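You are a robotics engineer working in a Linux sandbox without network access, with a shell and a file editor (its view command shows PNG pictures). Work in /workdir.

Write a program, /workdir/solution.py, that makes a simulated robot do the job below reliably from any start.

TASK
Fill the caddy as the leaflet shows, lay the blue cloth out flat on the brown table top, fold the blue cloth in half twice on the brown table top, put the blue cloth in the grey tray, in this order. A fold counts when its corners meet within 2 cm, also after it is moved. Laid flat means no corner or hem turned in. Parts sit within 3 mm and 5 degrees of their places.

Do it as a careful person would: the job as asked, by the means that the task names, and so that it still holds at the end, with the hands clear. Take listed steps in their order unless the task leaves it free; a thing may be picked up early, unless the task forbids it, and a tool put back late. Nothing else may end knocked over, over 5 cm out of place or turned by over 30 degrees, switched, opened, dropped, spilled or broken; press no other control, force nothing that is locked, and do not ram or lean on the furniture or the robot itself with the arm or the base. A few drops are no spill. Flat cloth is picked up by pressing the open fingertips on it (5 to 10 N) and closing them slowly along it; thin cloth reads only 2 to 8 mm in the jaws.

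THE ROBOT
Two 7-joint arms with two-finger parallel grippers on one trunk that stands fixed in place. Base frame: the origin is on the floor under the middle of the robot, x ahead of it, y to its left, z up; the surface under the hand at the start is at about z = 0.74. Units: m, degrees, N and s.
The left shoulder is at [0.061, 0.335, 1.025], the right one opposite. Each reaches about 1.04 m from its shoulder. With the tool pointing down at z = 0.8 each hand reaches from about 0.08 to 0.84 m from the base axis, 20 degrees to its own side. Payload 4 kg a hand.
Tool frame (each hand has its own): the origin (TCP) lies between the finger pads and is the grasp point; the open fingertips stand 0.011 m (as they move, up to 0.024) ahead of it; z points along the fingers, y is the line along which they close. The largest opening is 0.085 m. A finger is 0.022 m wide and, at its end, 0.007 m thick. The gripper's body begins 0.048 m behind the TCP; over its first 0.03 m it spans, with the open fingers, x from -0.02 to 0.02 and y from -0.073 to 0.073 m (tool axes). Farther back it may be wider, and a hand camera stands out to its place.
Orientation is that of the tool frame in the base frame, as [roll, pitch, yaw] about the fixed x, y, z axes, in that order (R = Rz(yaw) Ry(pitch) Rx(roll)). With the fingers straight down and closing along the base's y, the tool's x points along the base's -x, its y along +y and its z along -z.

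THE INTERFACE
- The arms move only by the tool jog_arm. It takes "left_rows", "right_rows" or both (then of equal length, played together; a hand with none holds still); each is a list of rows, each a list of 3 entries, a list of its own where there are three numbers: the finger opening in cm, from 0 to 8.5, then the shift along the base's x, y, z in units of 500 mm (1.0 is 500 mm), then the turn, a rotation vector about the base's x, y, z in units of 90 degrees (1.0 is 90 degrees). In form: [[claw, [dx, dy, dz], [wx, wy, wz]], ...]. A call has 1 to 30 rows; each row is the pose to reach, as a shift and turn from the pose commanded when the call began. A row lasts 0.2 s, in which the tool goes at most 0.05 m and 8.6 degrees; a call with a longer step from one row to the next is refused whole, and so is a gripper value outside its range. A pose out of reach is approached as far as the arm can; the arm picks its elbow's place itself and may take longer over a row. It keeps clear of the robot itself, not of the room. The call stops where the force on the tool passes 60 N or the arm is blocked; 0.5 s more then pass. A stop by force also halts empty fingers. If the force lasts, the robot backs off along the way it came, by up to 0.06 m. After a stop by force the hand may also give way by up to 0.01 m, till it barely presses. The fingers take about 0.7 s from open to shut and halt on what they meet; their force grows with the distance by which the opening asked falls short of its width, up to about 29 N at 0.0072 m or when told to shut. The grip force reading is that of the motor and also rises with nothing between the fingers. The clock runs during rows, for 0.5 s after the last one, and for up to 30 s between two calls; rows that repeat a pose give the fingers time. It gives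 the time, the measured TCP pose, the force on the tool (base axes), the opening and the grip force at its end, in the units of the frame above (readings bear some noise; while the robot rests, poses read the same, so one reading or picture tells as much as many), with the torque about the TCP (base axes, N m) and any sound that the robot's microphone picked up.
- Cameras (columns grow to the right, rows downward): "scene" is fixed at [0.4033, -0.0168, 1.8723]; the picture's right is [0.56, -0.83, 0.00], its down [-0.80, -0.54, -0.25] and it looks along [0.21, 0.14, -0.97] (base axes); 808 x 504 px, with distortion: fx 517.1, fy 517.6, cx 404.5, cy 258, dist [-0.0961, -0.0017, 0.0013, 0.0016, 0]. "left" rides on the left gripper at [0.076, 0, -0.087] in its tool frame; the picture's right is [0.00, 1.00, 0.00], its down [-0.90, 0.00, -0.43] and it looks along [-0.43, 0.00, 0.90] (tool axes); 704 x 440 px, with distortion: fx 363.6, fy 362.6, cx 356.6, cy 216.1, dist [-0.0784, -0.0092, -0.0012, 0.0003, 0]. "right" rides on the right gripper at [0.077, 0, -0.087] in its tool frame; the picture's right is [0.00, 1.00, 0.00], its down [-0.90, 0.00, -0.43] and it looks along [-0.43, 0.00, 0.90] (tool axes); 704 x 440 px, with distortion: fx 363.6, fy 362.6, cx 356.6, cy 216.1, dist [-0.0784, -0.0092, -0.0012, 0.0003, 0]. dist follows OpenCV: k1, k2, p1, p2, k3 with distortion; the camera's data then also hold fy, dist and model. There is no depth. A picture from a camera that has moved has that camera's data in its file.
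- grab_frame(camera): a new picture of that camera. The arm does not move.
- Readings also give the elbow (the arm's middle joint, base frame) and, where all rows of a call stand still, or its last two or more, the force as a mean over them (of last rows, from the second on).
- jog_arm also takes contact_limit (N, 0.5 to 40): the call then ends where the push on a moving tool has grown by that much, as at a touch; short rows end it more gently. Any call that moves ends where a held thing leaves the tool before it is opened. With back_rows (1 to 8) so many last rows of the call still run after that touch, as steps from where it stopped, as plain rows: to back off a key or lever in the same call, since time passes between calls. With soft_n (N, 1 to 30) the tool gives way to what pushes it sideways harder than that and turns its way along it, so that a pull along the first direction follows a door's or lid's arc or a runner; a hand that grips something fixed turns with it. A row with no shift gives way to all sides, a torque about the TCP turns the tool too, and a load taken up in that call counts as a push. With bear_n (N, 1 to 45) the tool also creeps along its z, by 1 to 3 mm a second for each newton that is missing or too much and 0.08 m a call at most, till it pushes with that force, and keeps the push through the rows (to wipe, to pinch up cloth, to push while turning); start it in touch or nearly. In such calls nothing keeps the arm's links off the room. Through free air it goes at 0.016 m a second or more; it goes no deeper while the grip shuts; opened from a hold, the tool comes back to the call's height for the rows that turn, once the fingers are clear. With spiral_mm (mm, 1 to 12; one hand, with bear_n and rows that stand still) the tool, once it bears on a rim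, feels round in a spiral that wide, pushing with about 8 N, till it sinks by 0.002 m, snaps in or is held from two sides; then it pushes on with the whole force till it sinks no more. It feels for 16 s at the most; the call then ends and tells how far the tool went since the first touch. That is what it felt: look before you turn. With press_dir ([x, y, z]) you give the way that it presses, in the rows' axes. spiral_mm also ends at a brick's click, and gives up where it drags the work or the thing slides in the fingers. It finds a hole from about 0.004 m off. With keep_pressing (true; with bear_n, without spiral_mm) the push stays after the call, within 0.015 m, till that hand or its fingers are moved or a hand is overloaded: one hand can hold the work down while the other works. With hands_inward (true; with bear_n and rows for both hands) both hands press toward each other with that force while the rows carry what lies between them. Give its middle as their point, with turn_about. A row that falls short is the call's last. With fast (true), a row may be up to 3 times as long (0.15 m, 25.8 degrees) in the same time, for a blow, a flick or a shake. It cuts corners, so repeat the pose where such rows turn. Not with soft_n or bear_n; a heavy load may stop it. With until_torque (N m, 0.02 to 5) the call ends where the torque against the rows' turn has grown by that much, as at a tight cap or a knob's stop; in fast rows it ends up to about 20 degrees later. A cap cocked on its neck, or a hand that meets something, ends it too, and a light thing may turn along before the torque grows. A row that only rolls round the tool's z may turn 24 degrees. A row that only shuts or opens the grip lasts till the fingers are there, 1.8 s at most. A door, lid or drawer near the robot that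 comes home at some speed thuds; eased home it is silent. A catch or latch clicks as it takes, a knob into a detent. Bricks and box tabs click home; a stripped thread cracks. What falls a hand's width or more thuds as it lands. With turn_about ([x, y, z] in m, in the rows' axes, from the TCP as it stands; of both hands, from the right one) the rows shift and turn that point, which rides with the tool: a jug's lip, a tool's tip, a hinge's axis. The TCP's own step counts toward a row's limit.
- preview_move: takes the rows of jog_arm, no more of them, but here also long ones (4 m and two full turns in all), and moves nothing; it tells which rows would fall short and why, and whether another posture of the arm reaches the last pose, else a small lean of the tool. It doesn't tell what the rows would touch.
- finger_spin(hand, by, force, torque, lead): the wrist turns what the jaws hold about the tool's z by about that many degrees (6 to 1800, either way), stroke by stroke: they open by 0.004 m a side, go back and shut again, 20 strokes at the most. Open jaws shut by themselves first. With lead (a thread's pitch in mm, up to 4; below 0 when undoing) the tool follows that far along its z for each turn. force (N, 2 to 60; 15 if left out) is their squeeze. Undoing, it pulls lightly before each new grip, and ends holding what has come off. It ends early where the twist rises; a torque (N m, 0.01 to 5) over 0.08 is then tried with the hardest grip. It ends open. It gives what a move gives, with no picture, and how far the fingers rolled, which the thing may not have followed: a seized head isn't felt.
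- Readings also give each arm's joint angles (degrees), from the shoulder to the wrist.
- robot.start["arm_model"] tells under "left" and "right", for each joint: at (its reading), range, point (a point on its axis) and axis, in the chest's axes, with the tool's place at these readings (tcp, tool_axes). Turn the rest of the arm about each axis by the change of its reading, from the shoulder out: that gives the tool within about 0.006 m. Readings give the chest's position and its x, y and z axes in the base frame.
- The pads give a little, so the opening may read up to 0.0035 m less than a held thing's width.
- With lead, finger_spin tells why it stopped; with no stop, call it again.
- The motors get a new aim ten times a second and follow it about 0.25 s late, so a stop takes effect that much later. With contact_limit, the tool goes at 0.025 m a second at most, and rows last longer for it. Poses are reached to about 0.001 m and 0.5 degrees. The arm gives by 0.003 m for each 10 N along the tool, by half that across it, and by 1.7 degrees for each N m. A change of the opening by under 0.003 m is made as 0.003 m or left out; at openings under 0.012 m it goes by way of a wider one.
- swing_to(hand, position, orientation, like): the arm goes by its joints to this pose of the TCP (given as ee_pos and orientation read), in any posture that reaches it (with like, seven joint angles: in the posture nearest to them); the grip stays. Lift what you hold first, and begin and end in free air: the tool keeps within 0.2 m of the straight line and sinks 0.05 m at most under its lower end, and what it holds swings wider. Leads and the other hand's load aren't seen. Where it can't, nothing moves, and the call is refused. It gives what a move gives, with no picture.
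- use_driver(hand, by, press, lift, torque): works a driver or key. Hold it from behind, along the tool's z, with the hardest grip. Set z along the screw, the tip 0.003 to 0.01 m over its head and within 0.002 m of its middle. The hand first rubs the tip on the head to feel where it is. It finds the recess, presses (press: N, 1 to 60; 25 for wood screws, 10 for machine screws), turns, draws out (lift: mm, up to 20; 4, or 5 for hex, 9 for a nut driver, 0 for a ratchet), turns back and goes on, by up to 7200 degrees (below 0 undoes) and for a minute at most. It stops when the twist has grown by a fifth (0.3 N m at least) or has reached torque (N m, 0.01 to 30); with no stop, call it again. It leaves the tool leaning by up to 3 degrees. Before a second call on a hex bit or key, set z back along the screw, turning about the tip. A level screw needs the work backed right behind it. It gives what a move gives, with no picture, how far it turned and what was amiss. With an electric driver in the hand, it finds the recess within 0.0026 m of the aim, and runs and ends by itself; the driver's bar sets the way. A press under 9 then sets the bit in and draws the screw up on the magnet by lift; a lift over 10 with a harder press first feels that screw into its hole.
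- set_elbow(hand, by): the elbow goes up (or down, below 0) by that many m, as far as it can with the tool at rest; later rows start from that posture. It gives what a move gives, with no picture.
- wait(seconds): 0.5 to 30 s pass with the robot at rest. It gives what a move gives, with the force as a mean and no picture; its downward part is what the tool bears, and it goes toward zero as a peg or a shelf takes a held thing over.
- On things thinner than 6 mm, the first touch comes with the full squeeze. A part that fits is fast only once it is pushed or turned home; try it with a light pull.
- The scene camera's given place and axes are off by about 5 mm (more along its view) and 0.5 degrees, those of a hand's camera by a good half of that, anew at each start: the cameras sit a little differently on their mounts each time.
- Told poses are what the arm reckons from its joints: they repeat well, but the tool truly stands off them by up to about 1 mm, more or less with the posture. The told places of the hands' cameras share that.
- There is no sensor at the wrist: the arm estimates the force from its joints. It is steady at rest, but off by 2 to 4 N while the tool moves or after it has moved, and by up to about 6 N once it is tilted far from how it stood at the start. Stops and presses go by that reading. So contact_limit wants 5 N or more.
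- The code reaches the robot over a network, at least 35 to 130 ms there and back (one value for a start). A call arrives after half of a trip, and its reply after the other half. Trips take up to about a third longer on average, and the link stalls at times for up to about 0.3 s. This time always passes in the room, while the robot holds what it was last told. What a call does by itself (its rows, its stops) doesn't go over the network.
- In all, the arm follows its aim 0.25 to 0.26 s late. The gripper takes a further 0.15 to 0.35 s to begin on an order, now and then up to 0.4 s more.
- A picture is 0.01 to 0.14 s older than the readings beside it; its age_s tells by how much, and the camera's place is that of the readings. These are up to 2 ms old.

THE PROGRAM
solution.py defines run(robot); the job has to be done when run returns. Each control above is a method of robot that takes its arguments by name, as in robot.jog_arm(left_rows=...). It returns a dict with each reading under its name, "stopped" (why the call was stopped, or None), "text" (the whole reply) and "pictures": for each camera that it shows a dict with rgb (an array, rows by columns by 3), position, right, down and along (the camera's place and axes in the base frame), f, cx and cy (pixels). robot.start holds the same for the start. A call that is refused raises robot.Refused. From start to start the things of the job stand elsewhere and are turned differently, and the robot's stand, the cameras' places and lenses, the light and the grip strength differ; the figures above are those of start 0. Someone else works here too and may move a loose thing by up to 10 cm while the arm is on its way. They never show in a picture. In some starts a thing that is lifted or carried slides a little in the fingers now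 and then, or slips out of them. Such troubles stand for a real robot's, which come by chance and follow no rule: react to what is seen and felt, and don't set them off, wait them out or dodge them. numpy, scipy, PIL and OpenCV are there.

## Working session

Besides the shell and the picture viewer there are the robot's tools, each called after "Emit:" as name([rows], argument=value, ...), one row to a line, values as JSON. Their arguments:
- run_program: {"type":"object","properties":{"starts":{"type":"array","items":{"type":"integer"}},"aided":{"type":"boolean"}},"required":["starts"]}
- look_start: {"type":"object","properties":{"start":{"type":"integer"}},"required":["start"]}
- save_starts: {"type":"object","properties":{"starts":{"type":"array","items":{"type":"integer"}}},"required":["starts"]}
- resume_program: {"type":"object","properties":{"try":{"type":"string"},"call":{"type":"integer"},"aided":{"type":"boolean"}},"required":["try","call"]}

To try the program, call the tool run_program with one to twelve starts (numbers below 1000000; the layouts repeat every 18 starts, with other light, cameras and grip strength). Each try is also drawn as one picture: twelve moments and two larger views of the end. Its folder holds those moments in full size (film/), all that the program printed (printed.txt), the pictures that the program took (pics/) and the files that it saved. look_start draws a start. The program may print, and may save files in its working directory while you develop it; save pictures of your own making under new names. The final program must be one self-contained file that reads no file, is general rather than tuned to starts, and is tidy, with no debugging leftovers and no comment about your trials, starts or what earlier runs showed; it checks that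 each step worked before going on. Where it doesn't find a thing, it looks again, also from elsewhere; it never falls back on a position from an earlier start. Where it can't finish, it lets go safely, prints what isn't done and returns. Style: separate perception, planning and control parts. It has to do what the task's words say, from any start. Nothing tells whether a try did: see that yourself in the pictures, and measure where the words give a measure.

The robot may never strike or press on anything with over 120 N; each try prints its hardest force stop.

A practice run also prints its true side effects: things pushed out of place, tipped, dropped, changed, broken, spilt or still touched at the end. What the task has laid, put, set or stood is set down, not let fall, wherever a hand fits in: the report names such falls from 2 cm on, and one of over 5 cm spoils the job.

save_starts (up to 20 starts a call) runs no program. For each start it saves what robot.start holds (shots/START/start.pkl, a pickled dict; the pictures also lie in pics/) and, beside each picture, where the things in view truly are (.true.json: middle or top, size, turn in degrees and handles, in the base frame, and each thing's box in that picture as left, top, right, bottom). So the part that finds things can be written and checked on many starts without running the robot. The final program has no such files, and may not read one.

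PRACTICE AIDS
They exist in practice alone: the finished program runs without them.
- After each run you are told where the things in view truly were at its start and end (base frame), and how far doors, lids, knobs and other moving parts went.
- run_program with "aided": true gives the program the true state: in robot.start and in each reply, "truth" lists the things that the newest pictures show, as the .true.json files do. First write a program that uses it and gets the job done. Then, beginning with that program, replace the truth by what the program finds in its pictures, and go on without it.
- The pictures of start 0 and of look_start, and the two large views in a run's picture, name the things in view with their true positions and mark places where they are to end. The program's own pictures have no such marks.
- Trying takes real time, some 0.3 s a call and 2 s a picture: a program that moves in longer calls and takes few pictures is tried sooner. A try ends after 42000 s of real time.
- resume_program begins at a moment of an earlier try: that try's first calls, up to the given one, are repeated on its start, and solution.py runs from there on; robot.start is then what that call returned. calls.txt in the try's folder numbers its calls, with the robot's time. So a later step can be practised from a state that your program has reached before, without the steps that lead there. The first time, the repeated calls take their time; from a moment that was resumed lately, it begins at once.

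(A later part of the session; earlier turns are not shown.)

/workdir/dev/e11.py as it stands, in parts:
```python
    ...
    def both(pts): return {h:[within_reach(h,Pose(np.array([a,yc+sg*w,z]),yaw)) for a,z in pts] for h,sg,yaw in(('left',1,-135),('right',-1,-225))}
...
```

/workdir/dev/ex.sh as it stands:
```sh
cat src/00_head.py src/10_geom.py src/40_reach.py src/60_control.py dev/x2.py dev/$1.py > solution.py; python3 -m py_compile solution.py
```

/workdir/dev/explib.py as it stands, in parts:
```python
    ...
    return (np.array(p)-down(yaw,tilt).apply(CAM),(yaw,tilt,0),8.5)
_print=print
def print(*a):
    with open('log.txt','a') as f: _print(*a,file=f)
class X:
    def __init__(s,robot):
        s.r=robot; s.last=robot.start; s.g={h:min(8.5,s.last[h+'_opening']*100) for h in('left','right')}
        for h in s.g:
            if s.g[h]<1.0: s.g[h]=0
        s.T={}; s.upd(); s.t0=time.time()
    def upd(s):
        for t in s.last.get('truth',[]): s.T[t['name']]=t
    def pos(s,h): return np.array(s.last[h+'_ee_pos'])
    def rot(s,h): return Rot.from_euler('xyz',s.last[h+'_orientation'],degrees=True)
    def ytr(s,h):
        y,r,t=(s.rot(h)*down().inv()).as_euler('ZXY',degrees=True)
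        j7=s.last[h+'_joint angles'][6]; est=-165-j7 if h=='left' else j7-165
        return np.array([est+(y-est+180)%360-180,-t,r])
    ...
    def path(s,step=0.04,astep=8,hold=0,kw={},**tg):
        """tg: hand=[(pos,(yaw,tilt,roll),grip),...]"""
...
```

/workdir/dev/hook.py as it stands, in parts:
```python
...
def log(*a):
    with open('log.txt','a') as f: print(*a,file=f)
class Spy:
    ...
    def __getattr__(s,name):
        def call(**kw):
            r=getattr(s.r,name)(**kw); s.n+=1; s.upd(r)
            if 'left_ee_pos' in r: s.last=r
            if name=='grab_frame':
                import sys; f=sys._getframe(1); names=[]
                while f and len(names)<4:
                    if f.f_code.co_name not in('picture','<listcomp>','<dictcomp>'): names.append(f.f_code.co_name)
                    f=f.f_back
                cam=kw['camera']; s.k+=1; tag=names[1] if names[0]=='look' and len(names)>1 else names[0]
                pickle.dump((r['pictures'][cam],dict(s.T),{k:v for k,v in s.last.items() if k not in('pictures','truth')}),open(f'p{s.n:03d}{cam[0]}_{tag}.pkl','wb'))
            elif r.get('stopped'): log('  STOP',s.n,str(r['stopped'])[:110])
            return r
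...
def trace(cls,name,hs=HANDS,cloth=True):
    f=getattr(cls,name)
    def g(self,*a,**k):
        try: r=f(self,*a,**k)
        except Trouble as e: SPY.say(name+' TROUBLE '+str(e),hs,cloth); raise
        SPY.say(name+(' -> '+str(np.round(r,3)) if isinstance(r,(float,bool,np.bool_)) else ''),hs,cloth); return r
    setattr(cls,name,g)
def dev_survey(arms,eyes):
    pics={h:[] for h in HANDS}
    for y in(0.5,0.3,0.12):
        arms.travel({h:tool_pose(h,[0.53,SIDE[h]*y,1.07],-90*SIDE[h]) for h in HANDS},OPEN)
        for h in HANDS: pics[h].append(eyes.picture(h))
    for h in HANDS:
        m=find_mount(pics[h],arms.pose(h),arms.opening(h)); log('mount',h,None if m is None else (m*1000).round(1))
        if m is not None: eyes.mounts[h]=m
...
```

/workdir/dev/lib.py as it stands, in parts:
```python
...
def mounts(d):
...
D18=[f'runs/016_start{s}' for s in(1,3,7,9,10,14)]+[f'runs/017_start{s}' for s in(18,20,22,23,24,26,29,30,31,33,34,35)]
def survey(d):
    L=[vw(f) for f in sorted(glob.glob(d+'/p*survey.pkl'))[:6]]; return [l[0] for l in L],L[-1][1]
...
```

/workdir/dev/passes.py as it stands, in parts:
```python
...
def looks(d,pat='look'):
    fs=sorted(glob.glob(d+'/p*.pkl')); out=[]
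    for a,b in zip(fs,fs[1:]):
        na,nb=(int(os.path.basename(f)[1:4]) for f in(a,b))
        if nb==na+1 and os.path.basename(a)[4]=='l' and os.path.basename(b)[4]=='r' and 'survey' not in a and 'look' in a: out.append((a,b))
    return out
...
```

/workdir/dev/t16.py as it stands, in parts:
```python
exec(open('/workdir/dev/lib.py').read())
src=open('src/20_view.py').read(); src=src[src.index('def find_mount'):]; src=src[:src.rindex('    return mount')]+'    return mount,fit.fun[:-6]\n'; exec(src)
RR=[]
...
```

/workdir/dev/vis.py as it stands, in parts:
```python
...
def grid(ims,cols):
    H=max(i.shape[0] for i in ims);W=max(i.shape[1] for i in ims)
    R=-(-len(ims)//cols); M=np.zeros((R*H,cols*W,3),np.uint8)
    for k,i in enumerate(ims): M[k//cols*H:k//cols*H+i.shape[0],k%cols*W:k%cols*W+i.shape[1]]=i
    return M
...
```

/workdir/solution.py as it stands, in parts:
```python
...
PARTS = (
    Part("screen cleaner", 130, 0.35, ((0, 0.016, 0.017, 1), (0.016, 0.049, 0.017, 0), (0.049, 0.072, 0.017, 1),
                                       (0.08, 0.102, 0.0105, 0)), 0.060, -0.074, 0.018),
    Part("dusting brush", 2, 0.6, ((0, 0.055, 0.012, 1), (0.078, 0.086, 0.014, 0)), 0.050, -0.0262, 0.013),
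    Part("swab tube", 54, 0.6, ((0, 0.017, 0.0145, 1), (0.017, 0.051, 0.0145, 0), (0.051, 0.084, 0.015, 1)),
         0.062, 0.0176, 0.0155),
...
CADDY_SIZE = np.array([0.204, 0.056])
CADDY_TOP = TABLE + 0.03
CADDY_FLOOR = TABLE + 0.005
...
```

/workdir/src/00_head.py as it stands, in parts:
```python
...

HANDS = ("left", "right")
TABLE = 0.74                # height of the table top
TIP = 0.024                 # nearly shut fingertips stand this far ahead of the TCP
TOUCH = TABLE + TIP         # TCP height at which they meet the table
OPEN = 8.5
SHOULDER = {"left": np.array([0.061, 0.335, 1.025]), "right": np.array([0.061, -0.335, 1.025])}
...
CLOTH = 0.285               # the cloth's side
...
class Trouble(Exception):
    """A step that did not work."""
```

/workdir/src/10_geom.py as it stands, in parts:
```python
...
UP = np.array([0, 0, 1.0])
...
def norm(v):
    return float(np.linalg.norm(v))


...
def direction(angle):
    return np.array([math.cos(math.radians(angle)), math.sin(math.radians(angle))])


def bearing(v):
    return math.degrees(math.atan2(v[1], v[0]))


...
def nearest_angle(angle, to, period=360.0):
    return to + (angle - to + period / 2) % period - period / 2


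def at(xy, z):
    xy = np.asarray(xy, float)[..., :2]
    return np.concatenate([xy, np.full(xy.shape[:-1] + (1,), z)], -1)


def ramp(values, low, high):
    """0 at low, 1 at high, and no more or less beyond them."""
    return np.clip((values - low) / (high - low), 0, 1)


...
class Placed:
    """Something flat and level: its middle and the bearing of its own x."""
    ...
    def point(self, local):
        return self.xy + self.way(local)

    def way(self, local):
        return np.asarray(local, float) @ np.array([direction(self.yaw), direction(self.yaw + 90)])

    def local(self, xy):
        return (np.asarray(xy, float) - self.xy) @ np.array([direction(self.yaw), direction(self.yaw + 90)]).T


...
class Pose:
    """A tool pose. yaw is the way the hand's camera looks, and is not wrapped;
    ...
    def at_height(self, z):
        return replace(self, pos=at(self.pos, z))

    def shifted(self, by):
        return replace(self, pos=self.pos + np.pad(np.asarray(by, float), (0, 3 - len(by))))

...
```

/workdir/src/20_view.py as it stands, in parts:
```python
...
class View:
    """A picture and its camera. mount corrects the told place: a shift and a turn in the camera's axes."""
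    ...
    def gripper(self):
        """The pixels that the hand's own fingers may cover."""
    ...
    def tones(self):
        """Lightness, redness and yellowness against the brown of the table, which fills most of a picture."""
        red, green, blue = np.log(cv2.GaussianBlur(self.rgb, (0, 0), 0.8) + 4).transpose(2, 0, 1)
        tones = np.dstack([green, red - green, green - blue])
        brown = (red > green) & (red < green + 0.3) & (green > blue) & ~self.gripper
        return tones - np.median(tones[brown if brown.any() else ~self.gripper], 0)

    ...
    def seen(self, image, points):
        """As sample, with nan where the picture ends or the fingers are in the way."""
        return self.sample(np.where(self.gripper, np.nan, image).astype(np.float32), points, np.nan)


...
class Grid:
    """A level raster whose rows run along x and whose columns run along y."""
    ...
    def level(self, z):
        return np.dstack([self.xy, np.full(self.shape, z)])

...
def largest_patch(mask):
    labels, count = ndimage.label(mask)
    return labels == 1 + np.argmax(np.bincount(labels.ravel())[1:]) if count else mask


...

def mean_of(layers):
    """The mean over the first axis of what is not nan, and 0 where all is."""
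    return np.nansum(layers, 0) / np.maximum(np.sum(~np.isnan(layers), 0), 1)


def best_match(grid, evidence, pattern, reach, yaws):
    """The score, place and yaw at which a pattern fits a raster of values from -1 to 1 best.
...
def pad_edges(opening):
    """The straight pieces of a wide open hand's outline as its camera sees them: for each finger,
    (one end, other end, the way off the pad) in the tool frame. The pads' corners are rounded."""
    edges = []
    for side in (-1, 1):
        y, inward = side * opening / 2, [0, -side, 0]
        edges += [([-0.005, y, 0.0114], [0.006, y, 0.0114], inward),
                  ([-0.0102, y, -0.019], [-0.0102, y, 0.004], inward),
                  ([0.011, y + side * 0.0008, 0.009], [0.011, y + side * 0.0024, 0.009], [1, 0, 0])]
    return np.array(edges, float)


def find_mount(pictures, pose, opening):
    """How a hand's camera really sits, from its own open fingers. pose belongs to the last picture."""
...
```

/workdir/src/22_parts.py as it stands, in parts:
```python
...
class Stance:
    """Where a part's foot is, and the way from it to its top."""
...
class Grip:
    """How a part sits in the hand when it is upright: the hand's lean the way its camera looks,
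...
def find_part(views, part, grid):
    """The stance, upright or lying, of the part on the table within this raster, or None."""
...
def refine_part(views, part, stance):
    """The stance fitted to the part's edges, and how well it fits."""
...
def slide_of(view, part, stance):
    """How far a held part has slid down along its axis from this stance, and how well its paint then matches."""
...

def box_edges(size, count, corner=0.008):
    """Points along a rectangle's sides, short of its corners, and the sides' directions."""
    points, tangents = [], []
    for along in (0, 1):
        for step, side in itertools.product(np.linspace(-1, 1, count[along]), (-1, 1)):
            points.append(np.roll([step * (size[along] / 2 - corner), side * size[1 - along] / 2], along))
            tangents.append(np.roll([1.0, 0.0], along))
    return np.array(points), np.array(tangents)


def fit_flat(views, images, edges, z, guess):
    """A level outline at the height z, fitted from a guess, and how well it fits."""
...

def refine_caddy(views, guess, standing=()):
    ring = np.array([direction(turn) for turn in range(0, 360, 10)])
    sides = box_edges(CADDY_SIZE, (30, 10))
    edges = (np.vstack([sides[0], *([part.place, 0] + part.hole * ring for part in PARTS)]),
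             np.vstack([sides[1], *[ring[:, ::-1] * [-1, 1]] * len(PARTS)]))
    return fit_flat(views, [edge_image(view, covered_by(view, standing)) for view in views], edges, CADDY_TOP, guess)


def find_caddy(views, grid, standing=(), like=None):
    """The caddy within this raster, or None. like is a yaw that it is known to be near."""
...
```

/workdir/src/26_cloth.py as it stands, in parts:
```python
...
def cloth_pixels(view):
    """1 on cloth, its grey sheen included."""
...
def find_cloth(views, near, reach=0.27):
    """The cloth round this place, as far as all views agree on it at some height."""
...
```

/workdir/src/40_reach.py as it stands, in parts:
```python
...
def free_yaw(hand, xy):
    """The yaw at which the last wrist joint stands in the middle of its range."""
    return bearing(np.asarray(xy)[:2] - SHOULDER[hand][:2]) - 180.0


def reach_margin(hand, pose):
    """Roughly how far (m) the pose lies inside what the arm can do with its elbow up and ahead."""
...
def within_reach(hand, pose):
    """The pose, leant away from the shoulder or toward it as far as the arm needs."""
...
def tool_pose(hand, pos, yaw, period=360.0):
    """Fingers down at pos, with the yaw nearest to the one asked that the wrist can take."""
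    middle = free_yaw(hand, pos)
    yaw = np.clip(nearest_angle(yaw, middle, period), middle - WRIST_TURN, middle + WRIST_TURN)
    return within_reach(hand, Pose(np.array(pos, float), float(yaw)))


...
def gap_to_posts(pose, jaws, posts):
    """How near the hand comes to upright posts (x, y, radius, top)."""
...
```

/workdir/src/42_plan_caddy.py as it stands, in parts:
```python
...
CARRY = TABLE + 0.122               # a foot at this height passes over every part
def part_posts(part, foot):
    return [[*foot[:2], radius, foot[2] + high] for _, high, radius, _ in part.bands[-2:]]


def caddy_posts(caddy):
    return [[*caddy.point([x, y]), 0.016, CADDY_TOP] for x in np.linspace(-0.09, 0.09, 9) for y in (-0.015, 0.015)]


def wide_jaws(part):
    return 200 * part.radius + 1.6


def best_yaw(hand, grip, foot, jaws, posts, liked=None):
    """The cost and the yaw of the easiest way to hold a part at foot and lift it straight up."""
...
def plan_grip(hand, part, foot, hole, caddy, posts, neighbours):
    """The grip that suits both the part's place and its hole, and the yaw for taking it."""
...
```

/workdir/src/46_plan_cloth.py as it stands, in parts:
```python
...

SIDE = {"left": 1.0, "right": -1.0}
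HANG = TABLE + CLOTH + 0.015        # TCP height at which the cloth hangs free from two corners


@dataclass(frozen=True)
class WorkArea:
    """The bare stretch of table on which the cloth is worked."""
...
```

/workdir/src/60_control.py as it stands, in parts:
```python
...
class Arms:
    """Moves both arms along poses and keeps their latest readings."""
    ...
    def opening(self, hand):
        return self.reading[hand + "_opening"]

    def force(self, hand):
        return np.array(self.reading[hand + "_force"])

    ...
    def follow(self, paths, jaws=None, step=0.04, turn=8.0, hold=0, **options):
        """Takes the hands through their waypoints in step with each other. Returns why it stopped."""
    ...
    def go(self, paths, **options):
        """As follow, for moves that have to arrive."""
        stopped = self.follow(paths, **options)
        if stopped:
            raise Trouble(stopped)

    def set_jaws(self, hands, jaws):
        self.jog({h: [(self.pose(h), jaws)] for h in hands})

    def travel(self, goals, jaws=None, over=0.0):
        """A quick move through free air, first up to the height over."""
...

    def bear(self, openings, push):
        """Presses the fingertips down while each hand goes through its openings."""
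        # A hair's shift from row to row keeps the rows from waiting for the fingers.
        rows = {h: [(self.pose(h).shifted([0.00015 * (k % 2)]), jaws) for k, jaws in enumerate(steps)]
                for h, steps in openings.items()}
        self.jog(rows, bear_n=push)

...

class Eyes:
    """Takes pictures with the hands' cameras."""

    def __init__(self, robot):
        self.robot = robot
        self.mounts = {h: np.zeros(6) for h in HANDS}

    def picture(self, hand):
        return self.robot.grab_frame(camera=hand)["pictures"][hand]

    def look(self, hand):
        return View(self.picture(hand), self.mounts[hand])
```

```bash
cd /workdir && python3 - <<'E'
p='src/20_view.py'; s=open(p).read()
s=s.replace('''[([-0.005, y, 0.0114], [0.006, y, 0.0114], inward),
                  ([-0.0102, y, -0.019], [-0.0102, y, 0.004], inward),
                  ([0.011, y + side * 0.0008, 0.009], [0.011, y + side * 0.0024, 0.009], [1, 0, 0])]''','''[([-0.006, y, 0.0108], [0.005, y, 0.0108], inward),
                  ([-0.0114, y, -0.019], [-0.0114, y, 0.004], inward),
                  ([0.0098, y + side * 0.0008, 0.0084], [0.0098, y + side * 0.0024, 0.0084], [1, 0, 0])]''')
open(p,'w').write(s)
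p='src/22_parts.py'; s=open(p).read()
a=s.index('def box_edges('); b=s.index('def refine_caddy(')
blk=s[a:b]; s=s[:a]+s[b:]; open(p,'w').write(s)
p='src/20_view.py'; s=open(p).read(); s=s.replace('def mean_of(',blk+'def mean_of('); open(p,'w').write(s)
E
cat > src/24_table.py <<'E'
# ---------------------------------------------------------------- perception: the table and the tray

TRAY = 0.215                # the tray's side
TRAY_FLOOR, TRAY_RIM = TABLE + 0.004, TABLE + 0.024


def refine_tray(views, guess):
    """Fits the outer edge of the tray's rim, where the brown of the table begins."""
    images = [np.where(view.gripper[..., None], np.float32(np.nan), 14 * np.maximum(view.tones[..., 1:], -0.25))
              for view in views]
    return fit_flat(views, images, box_edges((TRAY, TRAY), (24, 24), 0.022), TRAY_RIM - 0.003, guess)


def find_tray(views, grid):
    """The tray within this raster, or None. The cloth says nothing for or against a place."""
    def pattern(x, y):
        outside = np.maximum(np.abs(x), np.abs(y)) - TRAY / 2
        return np.where(outside < 0, outside > -0.04, np.where(outside < 0.018, -1, 0))

    layers = []
    for view in views:
        grey = 2 * ramp(view.tones[..., 1] + view.tones[..., 2], -0.12, -0.26) - 1
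        layers.append(view.seen(np.where(cloth_pixels(view) > 0, np.nan, grey), grid.level(TRAY_RIM - 0.006)))
    score, xy, yaw = best_match(grid, mean_of(np.array(layers)), pattern, 0.18, range(-45, 45, 3))
    tray, share = refine_tray(views, Placed(xy, yaw))
    return tray if score > 0.45 and share > 0.25 else None


class TableMap:
    """Where the brown top lies bare, and how near to the robot its edge is."""

    def __init__(self, views, grid):
        self.grid = grid
        self.bare = np.zeros(grid.shape, bool)
        for view in views:
            light, red, yellow = view.tones.transpose(2, 0, 1)
            brown = (np.abs(light + 0.05) < 0.42) & (np.abs(red + 0.005) < 0.095) & (np.abs(yellow + 0.01) < 0.16)
            self.bare |= view.seen(brown & (red + yellow > -0.22), grid.level(TABLE)) > 0.5
        ahead = np.abs(grid.xy[0, :, 1]) < 0.45
        share = ndimage.minimum_filter1d(self.bare[:, ahead].mean(1), 9, origin=-4)
        self.edge = float(grid.xy[np.argmax(share > 0.62), 0, 0])

    def taken(self, but=()):
        """The cells on which something stands, leaving out the patches that reach these places."""
        taken = ndimage.binary_opening(~self.bare, np.ones((2, 2))) & (self.grid.xy[..., 0] > self.edge + 0.012)
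        for covers in but:
            taken &= ~covers(self.grid.xy)
        return taken
E
cat > dev/t17.py <<'E'
exec(open('/workdir/dev/lib.py').read()); sys.path.insert(0,'dev'); import vis
g=Grid([0.2,-0.65],[1.0,0.7],0.003); ims=[]
for d in D18:
    V,T=survey(d); t=T['cloth tray']; tr=find_tray(V,g); M=TableMap(V,g)
    print(d[-2:],'NO' if tr is None else f"{(tr.xy-t['top'][:2])*1e3} {nearest_angle(tr.yaw-t['yaw'],0,90):.1f} {refine_tray(V,tr)[1]:.2f}",f"edge {(M.edge-T['brown table top']['top'][0]+.395)*1e3:.0f}")
    ims.append(cv2.resize((np.dstack([M.bare,M.bare,M.bare|M.taken()])*np.uint8(200))[::-1,::-1],None,fx=.48,fy=.48,interpolation=cv2.INTER_AREA))
cv2.imwrite('tmp/a.png',vis.grid(ims,6))
E
python3 dev/t17.py
```

```text
t1 [ 2.68 -1.84] -0.0 0.51 edge 0
t3 [-1.61  1.11] -0.3 0.42 edge -4
t7 [413.2  434.15] 23.0 0.27 edge -3
t9 [347.49 513.67] 10.7 0.37 edge -4
10 [-1.4   3.25] 0.2 0.36 edge -5
14 [-0.2  -0.23] 0.2 0.43 edge -3
18 [-2.18  1.84] 0.3 0.50 edge -4
20 [-0.49 -1.24] 0.5 0.44 edge -5
22 [3.21 1.79] -0.7 0.33 edge -7
23 [ 3.03 -1.72] 0.1 0.49 edge 0
24 [-2.44 -1.72] 0.0 0.40 edge -4
26 [ 2.72 -0.72] -0.5 0.41 edge -4
29 [-1.19 -1.72] 0.0 0.44 edge -2
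30 [-1.57 -1.78] -0.1 0.45 edge -2
31 [0.17 0.22] 0.3 0.49 edge -4
33 [-1.25 -0.3 ] 0.2 0.31 edge -5
34 [-0.72 -1.12] -0.3 0.49 edge -4
35 [371.84 548.24] -4.7 0.52 edge -3
```

View /workdir/tmp/a.png

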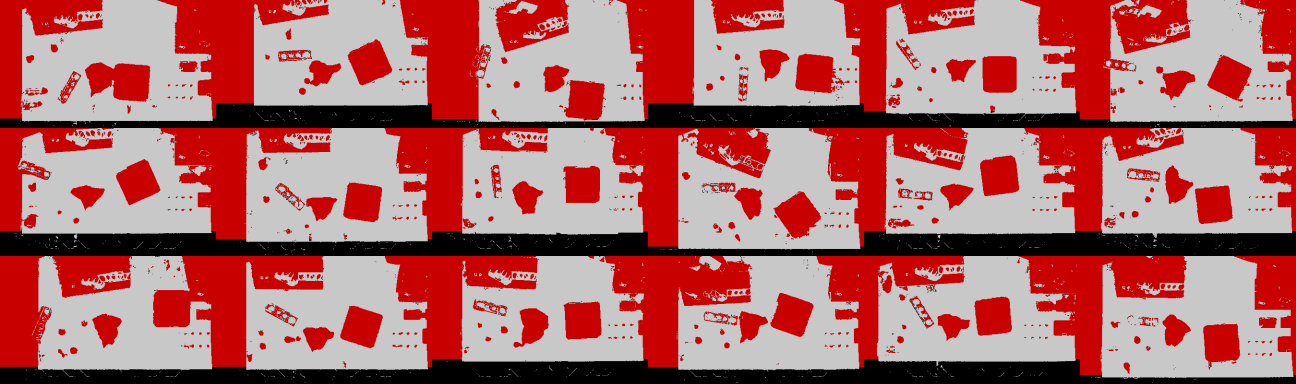

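```bash
cd /workdir && cat > src/24_table.py <<'E'
# ---------------------------------------------------------------- perception: the table and the tray

TRAY = 0.215                # the tray's side
TRAY_FLOOR, TRAY_RIM = TABLE + 0.004, TABLE + 0.024


def bare_pixels(view):
    """Where the picture shows the brown top, whose sheen changes slowly from place to place."""
    def brownish(tones, slack):
        return np.all(np.abs(tones - [-0.05, 0, 0]) < np.array([0.4, 0.075, 0.11]) * [1, slack, slack], 2)

    bare = brownish(view.tones, 1.2)
    for _ in range(3):
        weight = cv2.blur(np.float32(bare), (61, 61))[..., None]
        sheen = cv2.blur(view.tones * bare[..., None], (61, 61)) / (weight + 0.02) * [0.5, 1, 1]
        bare = brownish(view.tones - sheen, 1.0) & brownish(view.tones, 2.2)
    return bare


def bare_table(views, grid):
    """1 where any view sees the bare top, -1 where none does, and 0 where none looks."""
    seen = np.array([view.seen(bare_pixels(view), grid.level(TABLE)) for view in views])
    return np.where((seen > 0.5).any(0), 1, np.where(np.isnan(seen).all(0), 0, -1))


def near_edge(bare, grid):
    """The x at which the table begins."""
    ahead = np.abs(grid.xy[0, :, 1]) < 0.45
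    share = ndimage.minimum_filter1d((bare[:, ahead] > 0).mean(1), 9, origin=-4)
    return float(grid.xy[np.argmax(share > 0.62), 0, 0])


def find_tray(views, grid):
    """The tray within this raster, or None. The cloth says nothing for or against a place."""
    def pattern(x, y):
        outside = np.maximum(np.abs(x), np.abs(y)) - TRAY / 2
        return np.where(outside < 0, outside > -0.025, np.where(outside < 0.02, -1, 0))

    layers = []
    for view in views:
        grey = ~bare_pixels(view) & (view.tones[..., 1] + view.tones[..., 2] < -0.05)
        layers.append(view.seen(np.where(cloth_pixels(view) > 0, np.nan, 2.0 * grey - 1), grid.level(TRAY_RIM - 0.005)))
    score, xy, yaw = best_match(grid, mean_of(np.array(layers)), pattern, 0.18, range(-45, 45, 2))
    return Placed(xy, yaw) if score > 0.62 else None
E
cat > dev/t17.py <<'E'
exec(open('/workdir/dev/lib.py').read()); sys.path.insert(0,'dev'); import vis
g=Grid([0.2,-0.65],[1.0,0.7],0.003); ims=[]; bm=best_match
def best_match(*a):
    r=bm(*a); ev=a[1].copy(); ev[np.linalg.norm(a[0].xy-r[1],axis=2)<.16]=-1; print(f'{r[0]:.2f} 2nd {bm(a[0],ev,*a[2:])[0]:.2f}',end=' '); return r
for d in D18:
    V,T=survey(d); t=T['cloth tray']; tr=find_tray(V,g); B=bare_table(V,g)
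    print(d[-2:],'NO' if tr is None else f"{(tr.xy-t['top'][:2])*1e3} {nearest_angle(tr.yaw-t['yaw'],0,90):.1f}",f"edge {(near_edge(B,g)-T['brown table top']['top'][0]+.395)*1e3:.0f}")
    ims.append(cv2.resize((np.dstack([B>0,B>0,B!=0])*np.uint8(200))[::-1,::-1],None,fx=.48,fy=.48,interpolation=cv2.INTER_AREA))
cv2.imwrite('tmp/a.png',vis.grid(ims,6))
E
python3 dev/t17.py
```

```text
0.71 2nd 0.55 t1 [ 1. -3.] -1.0 edge 0
0.74 2nd 0.40 t3 [ 2. -2.] -1.0 edge -4
0.74 2nd 0.50 t7 [-2.  1.] 1.0 edge -3
0.73 2nd 0.49 t9 [-1. -8.] -1.0 edge -4
0.68 2nd 0.50 10 [-1. -7.] -1.0 edge -2
0.73 2nd 0.53 14 [-1. -2.] 1.0 edge -3
0.72 2nd 0.41 18 [ 1. -1.] 1.0 edge -4
0.73 2nd 0.41 20 [-2. -8.] 0.0 edge -5
0.68 2nd 0.42 22 [ 2. -5.] 0.0 edge -4
0.73 2nd 0.43 23 [2. 0.] 0.0 edge 0
0.71 2nd 0.43 24 [ 0. -4.] 0.0 edge -4
0.67 2nd 0.45 26 [ 3. -7.] -2.0 edge -1
0.65 2nd 0.46 29 [ 0. -6.] 3.0 edge -2
0.75 2nd 0.51 30 [-1. -3.] -1.0 edge -2
0.74 2nd 0.50 31 [ 0. -1.] 0.0 edge -1
0.71 2nd 0.58 33 [ 2. -1.] 0.0 edge -2
0.71 2nd 0.45 34 [ 3. -1.] -1.0 edge -4
0.65 2nd 0.47 35 [ 1. -6.] -1.0 edge -3
```

View /workdir/tmp/a.png

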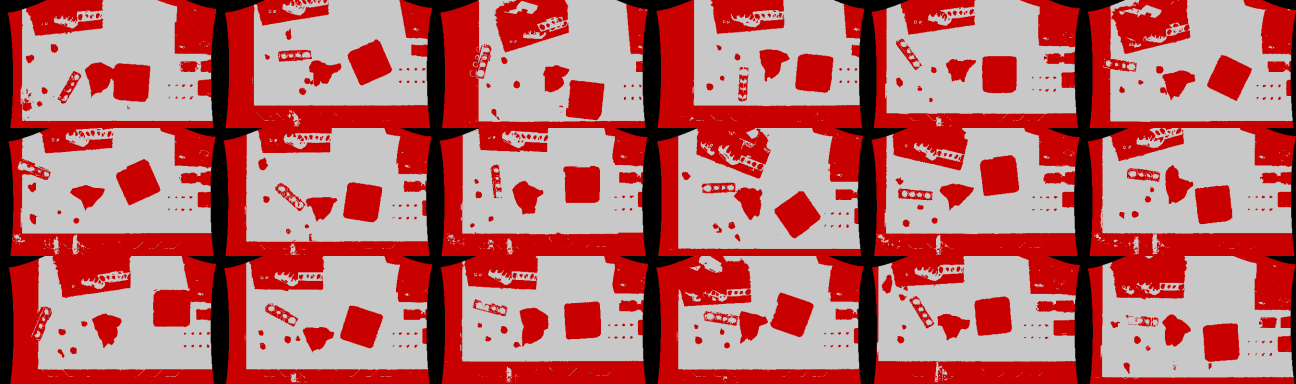

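```bash
cd /workdir && python3 - <<'E'
p='src/24_table.py'; s=open(p).read()
s=s.replace('def bare_table(views, grid):','def bare_table(views, grid, z=TABLE):').replace("view.seen(bare_pixels(view), grid.level(TABLE))","view.seen(bare_pixels(view), grid.level(z))")
a=s.index('    layers = []'); s=s[:a]+'''    grey = mean_of(np.array([view.seen((np.abs(view.tones[..., 1] + view.tones[..., 2] + 0.5) < 0.4), grid.level(TRAY_FLOOR))
                             for view in views]))
    evidence = -bare_table(views, grid, TRAY_RIM - 0.002)
    evidence = np.where(evidence > 0, ndimage.maximum_filter(grey, 9) > 0.5, evidence)
    score, xy, yaw = best_match(grid, evidence, pattern, 0.18, range(-45, 45, 2))
    return Placed(xy, yaw) if score > 0.72 else None
'''
s=s.replace('The cloth says nothing for or against a place.','It hides a square of the table, and is grey.')
open(p,'w').write(s)
E
python3 dev/t17.py
```

```text
0.87 2nd 0.50 t1 [1. 0.] 1.0 edge 0
0.93 2nd 0.39 t3 [-1.  1.] -1.0 edge -4
0.83 2nd 0.62 t7 [ 1. -2.] 1.0 edge -3
0.82 2nd 0.53 t9 [-1.  1.] 1.0 edge -4
0.85 2nd 0.51 10 [-1. -1.] 1.0 edge -2
0.93 2nd 0.60 14 [-1. -2.] 1.0 edge -3
0.90 2nd 0.47 18 [1. 2.] 1.0 edge -4
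0.92 2nd 0.45 20 [-2. -5.] 0.0 edge -5
0.85 2nd 0.42 22 [2. 1.] 0.0 edge -4
0.93 2nd 0.51 23 [2. 0.] 0.0 edge 0
0.90 2nd 0.47 24 [ 0. -1.] 0.0 edge -4
0.89 2nd 0.49 26 [ 3. -1.] 0.0 edge -1
0.75 2nd 0.50 29 [ 0. -3.] -1.0 edge -2
0.94 2nd 0.52 30 [-1. -3.] 1.0 edge -2
0.95 2nd 0.52 31 [ 0. -1.] 0.0 edge -1
0.88 2nd 0.52 33 [2. 2.] 0.0 edge -2
0.89 2nd 0.48 34 [ 0. -1.] -1.0 edge -4
0.87 2nd 0.50 35 [1. 0.] -1.0 edge -3
```

```bash
cd /workdir && sed -i 's/score > 0.72 else None/score > 0.66 else None/' src/24_table.py && python3 - <<'E'
p='src/60_control.py'; s=open(p).read()
a=s.index('class Eyes:')
s=s[:a]+'''class Eyes:
    """Takes pictures with the hands' cameras."""

    def __init__(self, arms):
        self.arms = arms
        self.mounts = {h: None for h in HANDS}

    def picture(self, hand):
        return self.arms.robot.grab_frame(camera=hand)["pictures"][hand]

    def view(self, hand, picture):
        mount = self.mounts[hand]
        return View(picture, np.zeros(6) if mount is None else mount, self.arms.opening(hand))

    def look(self, hand):
        return self.view(hand, self.picture(hand))

    def survey(self, hands=HANDS, attempt=0):
        """Views of the whole table from high up; each attempt looks from elsewhere.
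        The first one with open fingers also finds how the cameras sit."""
        x, ys = SURVEYS[attempt % len(SURVEYS)]
        pictures = {h: [] for h in hands}
        for y in ys:
            self.arms.travel({h: tool_pose(h, [x, SIDE[h] * y, 1.07], -90 * SIDE[h]) for h in hands}, over=1.04)
            for h in hands:
                pictures[h].append(self.picture(h))
        for h in hands:
            if self.mounts[h] is None and self.arms.jaws[h] == OPEN:
                self.mounts[h] = find_mount(pictures[h], self.arms.pose(h), self.arms.opening(h))
        return [self.view(h, picture) for h in hands for picture in pictures[h]]

    def search(self, what, find, hands=HANDS, views=None):
        """What find makes of a survey, looking again from elsewhere till it finds something."""
        for attempt in range(len(SURVEYS)):
            found = find(self.survey(hands, attempt) if attempt or not views else views)
            if found is not None:
                return found
        raise Trouble(f"the {what} is not to be seen")


'''
s=s.replace('''    def bear(self, openings, push):''','''    def lower(self, hand, pose, step=0.004):
        """Moves gently toward the pose till something is touched. Returns how far above it the hand stopped."""
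        stopped = self.follow({hand: [pose]}, step=step, contact_limit=5.5)
        if stopped and "left the tool" in stopped:
            raise Trouble(stopped)
        return self.pose(hand).pos[2] - pose.pos[2]

    def bear(self, openings, push):''')
open(p,'w').write(s)
p='src/46_plan_cloth.py'; s=open(p).read()
a=s.index('@dataclass(frozen=True)\nclass WorkArea'); b=s.index('@dataclass(frozen=True)\nclass Hold')
s=s[:a]+s[b:]; s=s.replace('SIDE = {"left": 1.0, "right": -1.0}\n',''); open(p,'w').write(s)
p='src/00_head.py'; s=open(p).read(); s=s.replace('HANDS = ("left", "right")\n','HANDS = ("left", "right")\nSIDE = {"left": 1.0, "right": -1.0}\n'); open(p,'w').write(s)
p='src/24_table.py'; s=open(p).read()
s=s.replace('TRAY = 0.215 ','TABLE_GRID = Grid([0.2, -0.66], [1.0, 0.78], 0.003)\nTRAY = 0.215 '); open(p,'w').write(s)
p='src/42_plan_caddy.py'; s=open(p).read()
s+='''def plan_lift_lying(hand, part, stance, lean, posts):
    """The pose that takes a lying part across its axis, leaning toward its top, or None."""
    middle = at(stance.foot + 0.55 * part.height * stance.axis, TABLE + max(part.radius, 0.026))
    for flip in (0,) if lean else (0, 180):
        yaw = nearest_angle(bearing(stance.axis) + flip, free_yaw(hand, middle))
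        pose = Pose(middle, yaw, tuple(-lean * stance.axis[:2]))
        pose = pose if lean else within_reach(hand, pose)
        turned = abs(yaw - free_yaw(hand, middle))
        if turned < (50 if lean else 100) and reach_margin(hand, pose) > 0 and gap_to_posts(pose, wide_jaws(part), posts) > -0.004:
            return pose
    return None


'''
open(p,'w').write(s)
E
cat > src/44_plan_table.py <<'E'
# ---------------------------------------------------------------- planning: room on the table

SURVEYS = ((0.53, (0.56, 0.34, 0.12)), (0.45, (0.14, 0.3, 0.46, 0.62)), (0.62, (0.52, 0.38, 0.24, 0.12)))
RESTING = {h: tool_pose(h, [0.45, 0.38 * SIDE[h], 1.05], -180 + 60 * SIDE[h]) for h in HANDS}
WORK_DEPTH = 0.345


@dataclass(frozen=True)
class WorkArea:
    """The bare stretch of table on which the cloth is worked."""
    near: float
    right: float
    left: float

    def middle_y(self, width):
        low, high = self.right + width / 2 + 0.045, self.left - width / 2 - 0.12
        return float(np.clip(0.0, low, high)) if low < high else (2 * low + high) / 3


def obstacles(bare, grid, caddy, tray, cloth):
    """The cells that are not free, once the tray and the cloth are left out."""
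    taken = (bare < 1) & (np.abs(tray.local(grid.xy)).max(2) > TRAY / 2 + 0.022)
    under_cloth = np.zeros(grid.shape, np.uint8)
    cv2.fillPoly(under_cloth, [np.int32((cloth.outline - grid.low) / grid.pitch)[:, ::-1]], 1)
    taken &= ndimage.distance_transform_edt(under_cloth == 0) * grid.pitch > 0.03
    labels, _ = ndimage.label(taken)
    taken &= np.bincount(labels.ravel())[labels] >= 7
    return taken | np.all(np.abs(caddy.local(grid.xy)) < CADDY_SIZE / 2, 2)


def plan_work_area(taken, grid, edge):
    """The widest free strip along the table's near edge."""
    near = max(edge + 0.022, 0.33)
    x, y = grid.xy[:, 0, 0], grid.xy[0, :, 1]
    free = largest_patch(~taken[(x > near + 0.005) & (x < near + CLOTH + 0.03)].any(0))
    return WorkArea(near, float(y[free].min()), float(y[free].max()))


def plan_parking(taken, grid, area, tray):
    """A place for the tray beyond the work area, with the most room round it and near its own."""
    x = area.near + WORK_DEPTH + TRAY / 2
    room = ndimage.distance_transform_cdt(~taken, "chessboard")[round((x - grid.low[0]) / grid.pitch)] * grid.pitch
    y = grid.xy[0, :, 1]
    return Placed(np.array([x, y[np.argmax(np.minimum(room, TRAY / 2 + 0.04) - 0.15 * np.abs(y - tray.xy[1]))]]), 0.0)


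def free_spot(bare, grid, near, room=0.075):
    """A bare place with this much room round it, as close to near as there is one."""
    clearance = np.minimum(ndimage.distance_transform_edt(bare > 0) * grid.pitch, room)
    best = np.argmax(clearance - 0.1 * np.linalg.norm(grid.xy - near, axis=2))
    return grid.xy.reshape(-1, 2)[best]


def rim_pose(tray):
    """The right hand astride the middle of the tray's near rim."""
    return tool_pose("right", at(tray.point([-TRAY / 2 + 0.002, 0]), TRAY_RIM + 0.009), tray.yaw - 270)


E
cat > src/80_caddy_job.py <<'E'
# ---------------------------------------------------------------- the job: the caddy

class CaddyWork:
    """Puts the parts into the caddy with the left hand, in the leaflet's order."""

    HAND = "left"
    NUDGES = np.array([(0, 0), (0, 0), (1, 0), (-1, 0), (0, 1), (0, -1), (1, 1), (-1, -1), (1, -1), (-1, 1)]) * 0.0014

    def __init__(self, arms, eyes):
        self.arms, self.eyes = arms, eyes
        self.caddy, self.loose, self.seated, self.views = None, {}, [], []

    def fill(self, views):
        self.scan(views)
        for part in PARTS:
            for attempt in itertools.count(1):
                try:
                    self.put(part)
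                    break
                except Trouble as trouble:
                    if attempt == 6:
                        raise Trouble(f"the {part.name} is not in the caddy: {trouble}")
                    print(f"{part.name}: {trouble}; looking again")
                    self.arms.let_go()
                    self.scan(self.eyes.survey([self.HAND], attempt - 1))
        return self.caddy

    def scan(self, views):
        """Finds the caddy and the parts that are not in it."""
        self.views = views
        self.locate_caddy(views)
        self.loose = {part: find_part(views, part, TABLE_GRID) for part in PARTS if part not in self.seated}

    def locate_caddy(self, views=None):
        like = self.caddy.yaw if self.seated else None
        self.caddy = self.eyes.search("caddy", lambda seen: find_caddy(seen, TABLE_GRID, self.in_caddy(), like), [self.HAND], views)

    def hole(self, part):
        return at(self.caddy.point([part.place, 0]), CADDY_FLOOR)

    def in_caddy(self):
        return [(part, Stance(self.hole(part))) for part in self.seated]

    def posts(self, but=None):
        standing = [(p, s) for p, s in [*self.loose.items(), *self.in_caddy()] if p != but and s and s.upright]
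        return [post for part, stance in standing for post in part_posts(part, stance.foot)]

    def put(self, part):
        if self.loose[part] is None:
            self.loose[part] = self.eyes.search(part.name, lambda seen: find_part(seen, part, TABLE_GRID), [self.HAND])
        if not self.loose[part].upright:
            self.stand_up(part)
        grip = self.pick(part)
        self.insert(part, *self.aim(part, grip))
        self.check_seat(part)

    def close_look(self, part, pose):
        """Looks at a loose part from this pose. Returns whether it is still where it was thought to be."""
        self.arms.travel({self.HAND: pose}, OPEN, over=0.9)
        view, before = self.eyes.look(self.HAND), self.loose[part]
        found = find_part([view], part, Grid(before.foot[:2] - 0.16, before.foot[:2] + 0.16, 0.002))
        self.loose[part], share = refine_part([view], part, found or before)
        if found is None and share < 0.45:
            raise Trouble("it is not where it was")
        return norm(self.loose[part].foot - before.foot) < 0.015 and self.loose[part].upright == before.upright

    def clasp(self, part, path):
        self.arms.go({self.HAND: path}, jaws=wide_jaws(part), step=0.025)
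        self.arms.set_jaws([self.HAND], 200 * part.radius - 0.3)
        if self.arms.opening(self.HAND) < 2 * part.radius - 0.0022:
            raise Trouble("the fingers closed on nothing")

    def release(self, part):
        self.arms.set_jaws([self.HAND], wide_jaws(part) - 0.6)
        self.arms.go({self.HAND: [self.arms.pose(self.HAND).at_height(0.89)]})

    def pick(self, part):
        for _ in range(4):
            foot, others = self.loose[part].foot, self.posts(part)
            grip, yaw = plan_grip(self.HAND, part, foot, self.hole(part), self.caddy, others + caddy_posts(self.caddy), others)
            if self.close_look(part, grip.pose(foot + [0, 0, 0.135 - grip.height], yaw)):
                foot = self.loose[part].foot
                self.clasp(part, [grip.pose(foot + [0, 0, 0.13 - grip.height], yaw), grip.pose(foot, yaw)])
                return grip
            if not self.loose[part].upright:
                break
        raise Trouble("it does not stay where it is")

    def aim(self, part, grip):
        """Holds the part over its hole and measures both. Returns the grip as it now is, and the yaw."""
        for _ in range(4):
            hole = self.hole(part)
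            _, yaw = best_yaw(self.HAND, grip, hole, wide_jaws(part) - 0.6, self.posts(part), self.caddy.yaw + 180)
            self.arms.travel({self.HAND: grip.pose(at(hole, CARRY), yaw)}, over=CARRY + grip.height)
            view, held = self.eyes.look(self.HAND), grip.stance(self.arms.pose(self.HAND))
            slide, match = slide_of(view, part, held)
            if match < 0.72 or abs(slide) > 0.005:
                self.set_down(part, grip, self.loose[part].foot)
                raise Trouble("it has shifted in the fingers")
            caddy, share = refine_caddy([view], self.caddy, [*self.in_caddy(), (part, held)])
            if share > 0.6 and norm(caddy.xy - self.caddy.xy) < 0.012:
                self.caddy = caddy
                return grip, yaw
            self.locate_caddy()
        self.set_down(part, grip, self.loose[part].foot)
        raise Trouble("its hole is not to be seen")

    def insert(self, part, grip, yaw):
        """Lowers the part into its hole. Where it meets the rim, it is lifted and tried a hair aside."""
        for count, nudge in enumerate(self.NUDGES):
            if count == 1:
                grip, yaw = self.aim(part, grip)
            hole = self.hole(part) + at(Placed(np.zeros(2), yaw).way(nudge), 0)
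            self.arms.go({self.HAND: [grip.pose(at(hole, CADDY_TOP + 0.008), yaw)]}, step=0.03)
            if self.arms.lower(self.HAND, grip.pose(hole - 0.006 * UP, yaw)) < 0.006 + 0.009:
                self.release(part)
                return
            self.arms.go({self.HAND: [self.arms.pose(self.HAND).shifted([0, 0, 0.01])]})
        self.set_down(part, grip, self.loose[part].foot)
        raise Trouble("it does not go into its hole")

    def check_seat(self, part):
        self.arms.set_jaws([self.HAND], OPEN)
        view, hole = self.eyes.look(self.HAND), self.hole(part)
        stance, share = refine_part([view], part, Stance(hole))
        if share < 0.33 or norm(stance.foot - hole) > 0.005:
            raise Trouble("it does not stand in its hole")
        self.seated.append(part)
        del self.loose[part]

    def set_down(self, part, grip, foot):
        """Stands the held part on the table."""
        _, yaw = best_yaw(self.HAND, grip, foot, wide_jaws(part), self.posts(part) + caddy_posts(self.caddy))
        self.arms.travel({self.HAND: grip.pose(foot + 0.04 * UP, yaw)}, over=CARRY + grip.height)
        self.arms.lower(self.HAND, grip.pose(foot - 0.012 * UP, yaw))
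        self.release(part)
        self.loose[part] = Stance(at(foot, TABLE))

    def stand_up(self, part, lean=50.0):
        """Stands a fallen part up: it is taken with the hand leaning toward its top, and put down leaning
        the other way. If the arm can't take it so, it is first laid on a free spot with its top toward the shoulder."""
        bare = bare_table(self.views, TABLE_GRID)
        spot = free_spot(bare, TABLE_GRID, SHOULDER[self.HAND][:2] + [0.47, -0.08])
        for _ in range(5):
            upright = plan_lift_lying(self.HAND, part, self.loose[part], 0, [])
            if upright is None or self.loose[part].upright:
                break
            if not self.close_look(part, within_reach(self.HAND, upright.at_height(0.87))):
                continue
            stance, posts = self.loose[part], self.posts(part) + caddy_posts(self.caddy)
            leaning = plan_lift_lying(self.HAND, part, stance, lean, posts)
            pose = leaning or plan_lift_lying(self.HAND, part, stance, 0, [])
            self.clasp(part, [pose.at_height(0.87), pose])
            along = (pose.pos - stance.foot) @ stance.axis
            if leaning:
                self.arms.go({self.HAND: [pose.at_height(CARRY + along)]})
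                self.set_down(part, Grip(90 - lean, pose.pos[2] - stance.foot[2], along), at(spot, TABLE))
                return
            axis = at(direction(free_yaw(self.HAND, spot)), 0)
            laid = tool_pose(self.HAND, at(spot, pose.pos[2]), pose.yaw + bearing(axis) - bearing(stance.axis))
            self.arms.travel({self.HAND: laid.shifted([0, 0, 0.012])}, over=0.89)
            self.arms.lower(self.HAND, laid)
            self.release(part)
            self.loose[part] = Stance(at(spot, stance.foot[2]) - along * axis, axis)
        if not self.loose[part].upright:
            raise Trouble("it can't be stood up")


E
cat > src/82_tray_job.py <<'E'
# ---------------------------------------------------------------- the job: the tray

class TrayWork:
    """Slides the tray by its near rim: out of the cloth's way, and back to its own place."""

    def __init__(self, arms, eyes, views):
        self.arms, self.eyes = arms, eyes
        self.home = self.place = eyes.search("tray", lambda seen: find_tray(seen, TABLE_GRID), views=views)

    def look(self):
        grid = Grid(self.place.xy - 0.3, self.place.xy + 0.3, 0.002)
        views = []
        for pose in tray_view_poses(self.place):
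            self.arms.travel({"right": pose}, OPEN, over=0.95)
            views.append(self.eyes.look("right"))
        self.place = find_tray(views, grid) or self.eyes.search("tray", lambda seen: find_tray(seen, TABLE_GRID))

    def is_at(self, goal):
        return norm(self.place.xy - goal.xy) < 0.015 and abs(nearest_angle(self.place.yaw - goal.yaw, 0, 90)) < 6

    def slide_to(self, goal):
        self.arms.travel({"left": RESTING["left"]}, over=0.95)
        for _ in range(4):
            self.look()
            if self.is_at(goal):
                return
            start = rim_pose(self.place)
            end = rim_pose(Placed(goal.xy, nearest_angle(goal.yaw, self.place.yaw, 90)))
            self.arms.travel({"right": start.at_height(0.82)}, 3.2, over=0.9)
            if not self.arms.follow({"right": [start]}, step=0.015, contact_limit=8):
                self.arms.set_jaws(["right"], 0.0)
                if self.arms.opening("right") > 0.0012:
                    self.arms.follow({"right": [end]}, step=0.025, turn=4)
                    self.place = goal
                self.arms.set_jaws(["right"], 2.0)
            self.arms.go({"right": [self.arms.pose("right").at_height(0.84)]})
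        raise Trouble("the tray won't slide to its place")


E
cat >> src/44_plan_table.py <<'E'
def tray_view_poses(tray):
    x = min(tray.xy[0] - 0.04, 0.62)
    return [tool_pose("right", [x, tray.xy[1] + aside, 1.07], yaw) for aside, yaw in ((0.1, -90), (-0.1, -270))]


E
python3 - <<'E'
p='/workdir/src/60_control.py'; s=open(p).read()
s=s.replace('''    def lower(self,''','''    def let_go(self):
        """Sets down whatever the hands hold, and lifts them clear."""
        for hand in HANDS:
            if self.holds(hand):
                self.follow({hand: [self.pose(hand).at_height(TOUCH)]}, step=0.02, contact_limit=6)
            if self.pose(hand).pos[2] < 0.89:
                self.set_jaws([hand], min(OPEN, max(self.jaws[hand], 100 * self.opening(hand) + 1.0, 3.0)))
                self.follow({hand: [self.pose(hand).at_height(0.9)]})
        self.set_jaws(HANDS, OPEN)

    def lower(self,''')
s=s.replace('''    def force(self, hand):''','''    def holds(self, hand):
        return self.opening(hand) - self.jaws[hand] / 100 > 0.0011

    def force(self, hand):''')
open(p,'w').write(s)
p='/workdir/dev/hook.py'; s=open(p).read()
a=s.index('def dev_survey'); s=s[:a]+'''_print=print
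def print(*a): log('PRINT',*a)
def _wrap_survey(f):
    def survey(self,*a,**k):
        had={h:self.mounts[h] is None for h in HANDS}; r=f(self,*a,**k)
        for h in HANDS:
            if had[h] and self.mounts[h] is not None: log('mount',h,(self.mounts[h]*1000).round(2))
        return r
    return survey
Eyes.survey=_wrap_survey(Eyes.survey)
def spyfn(name,fmt):
    f=globals()[name]
    def g(*a,**k):
        r=f(*a,**k); log('  ',name,fmt(r,*a)); return r
    globals()[name]=g
'''
s=s.replace("if f.f_code.co_name not in('picture','<listcomp>','<dictcomp>')","if f.f_code.co_name not in('picture','<listcomp>','<dictcomp>','g')")
s=s.replace("elif r.get('stopped'): log('  STOP',s.n,str(r['stopped'])[:110])","elif r.get('stopped') and 'as much as was asked' not in r['stopped']: log('  STOP',s.n,str(r['stopped'])[:110])")
open(p,'w').write(s)
E
cat > dev/f3.py <<'E'
for n in('check_seat','stand_up','set_down'): trace(CaddyWork,n,['left'],False)
trace(Arms,'lower',['left'],False); trace(TrayWork,'slide_to',['right'],False)
spyfn('slide_of',lambda r,v,p,s:f'{p.name} {r[0]*1e3:.1f} {r[1]:.2f}'); spyfn('refine_part',lambda r,v,p,s:f'{norm(r[0].foot-s.foot)*1e3:.1f} {r[1]:.2f}'); spyfn('refine_caddy',lambda r,v,g,*a:f'{norm(r[0].xy-g.xy)*1e3:.1f} {r[1]:.2f}')
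def run(robot):
    global SPY; SPY=robot=Spy(robot); arms=Arms(robot); eyes=Eyes(arms); arms.jaws={h:OPEN for h in HANDS}
    views=eyes.survey(); arms.travel({'right':RESTING['right']})
    caddy=CaddyWork(arms,eyes).fill(views)
    views=eyes.survey(); tray=TrayWork(arms,eyes,views); bare=bare_table(views,TABLE_GRID)
    blue=mean_of(np.array([v.seen(cloth_pixels(v),TABLE_GRID.level(TABLE+.01)) for v in views]))>.6
    blue&=(TABLE_GRID.xy[...,1]>-.3)&(TABLE_GRID.xy[...,1]<.35); c=TABLE_GRID.xy[largest_patch(blue)].mean(0)
    cloth=find_cloth(views,c); taken=obstacles(bare,TABLE_GRID,caddy,tray.place,cloth); area=plan_work_area(taken,TABLE_GRID,near_edge(bare,TABLE_GRID)); park=plan_parking(taken,TABLE_GRID,area,tray.place)
    log(area,park.xy,tray.place.xy,tray.place.yaw); tray.slide_to(park)
E
sh dev/mk.sh f3 && python3 - <<'E'
exec(open('/workdir/dev/lib.py').read())
for d in D18:
    V,T=survey(d); bare=bare_table(V,TABLE_GRID); c=T['cleaning caddy']; caddy=Placed(np.array(c['centre'][:2]),c['yaw']); tray=find_tray(V,TABLE_GRID)
    for p in PARTS: bare[np.linalg.norm(TABLE_GRID.xy-T[p.name]['centre'][:2],axis=2)<.05]=1
    cloth=find_cloth(V,T['blue cloth']['centre'][:2]); taken=obstacles(bare,TABLE_GRID,caddy,tray,cloth); a=plan_work_area(taken,TABLE_GRID,near_edge(bare,TABLE_GRID)); pk=plan_parking(taken,TABLE_GRID,a,tray); yt=T['brown table top']['top'][1]
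    print(d[-2:],yt,f'{a.near:.3f} {a.right-yt:.3f} {a.left-yt:.3f} mid {a.middle_y(.285):.2f}',pk.xy-[0,yt],f'{cloth.area/CLOTH**2:.2f}')
E
```

```text
t1 -0.18 0.330 -0.171 0.366 mid -0.08 [0.78 0.06] 0.29
t3 -0.28 0.363 -0.164 0.340 mid -0.20 [0.82 0.02] 0.19
t7 -0.33 0.330 0.234 0.660 mid 0.08 [0.78 0.02] 0.22
t9 -0.33 0.363 -0.165 0.396 mid -0.20 [ 0.82 -0.01] 0.25
10 -0.18 0.330 -0.171 0.513 mid 0.00 [0.78 0.04] 0.18
14 -0.23 0.330 -0.172 0.344 mid -0.15 [ 0.78 -0.  ] 0.20
18 -0.18 0.363 -0.168 0.222 mid -0.18 [0.82 0.02] 0.17
20 -0.23 0.330 -0.172 0.329 mid -0.16 [0.78 0.01] 0.20
22 -0.23 0.363 -0.211 0.485 mid -0.01 [ 0.82 -0.01] 0.28
23 -0.23 0.330 -0.172 0.380 mid -0.11 [ 0.78 -0.  ] 0.23
24 -0.18 0.363 -0.174 0.447 mid 0.00 [0.82 0.03] 0.21
26 -0.18 0.366 -0.171 0.378 mid -0.06 [0.82 0.05] 0.26
29 -0.28 0.330 -0.167 0.652 mid 0.00 [ 0.78 -0.02] 0.26
30 -0.23 0.330 -0.175 0.413 mid -0.08 [0.78 0.02] 0.20
31 -0.23 0.366 -0.172 0.452 mid -0.04 [ 0.82 -0.01] 0.34
33 -0.23 0.330 -0.172 0.368 mid -0.12 [0.78 0.03] 0.24
34 -0.13 0.363 -0.167 0.388 mid -0.00 [0.82 0.03] 0.20
35 -0.18 0.330 -0.171 0.384 mid -0.06 [0.78 0.  ] 0.25
```

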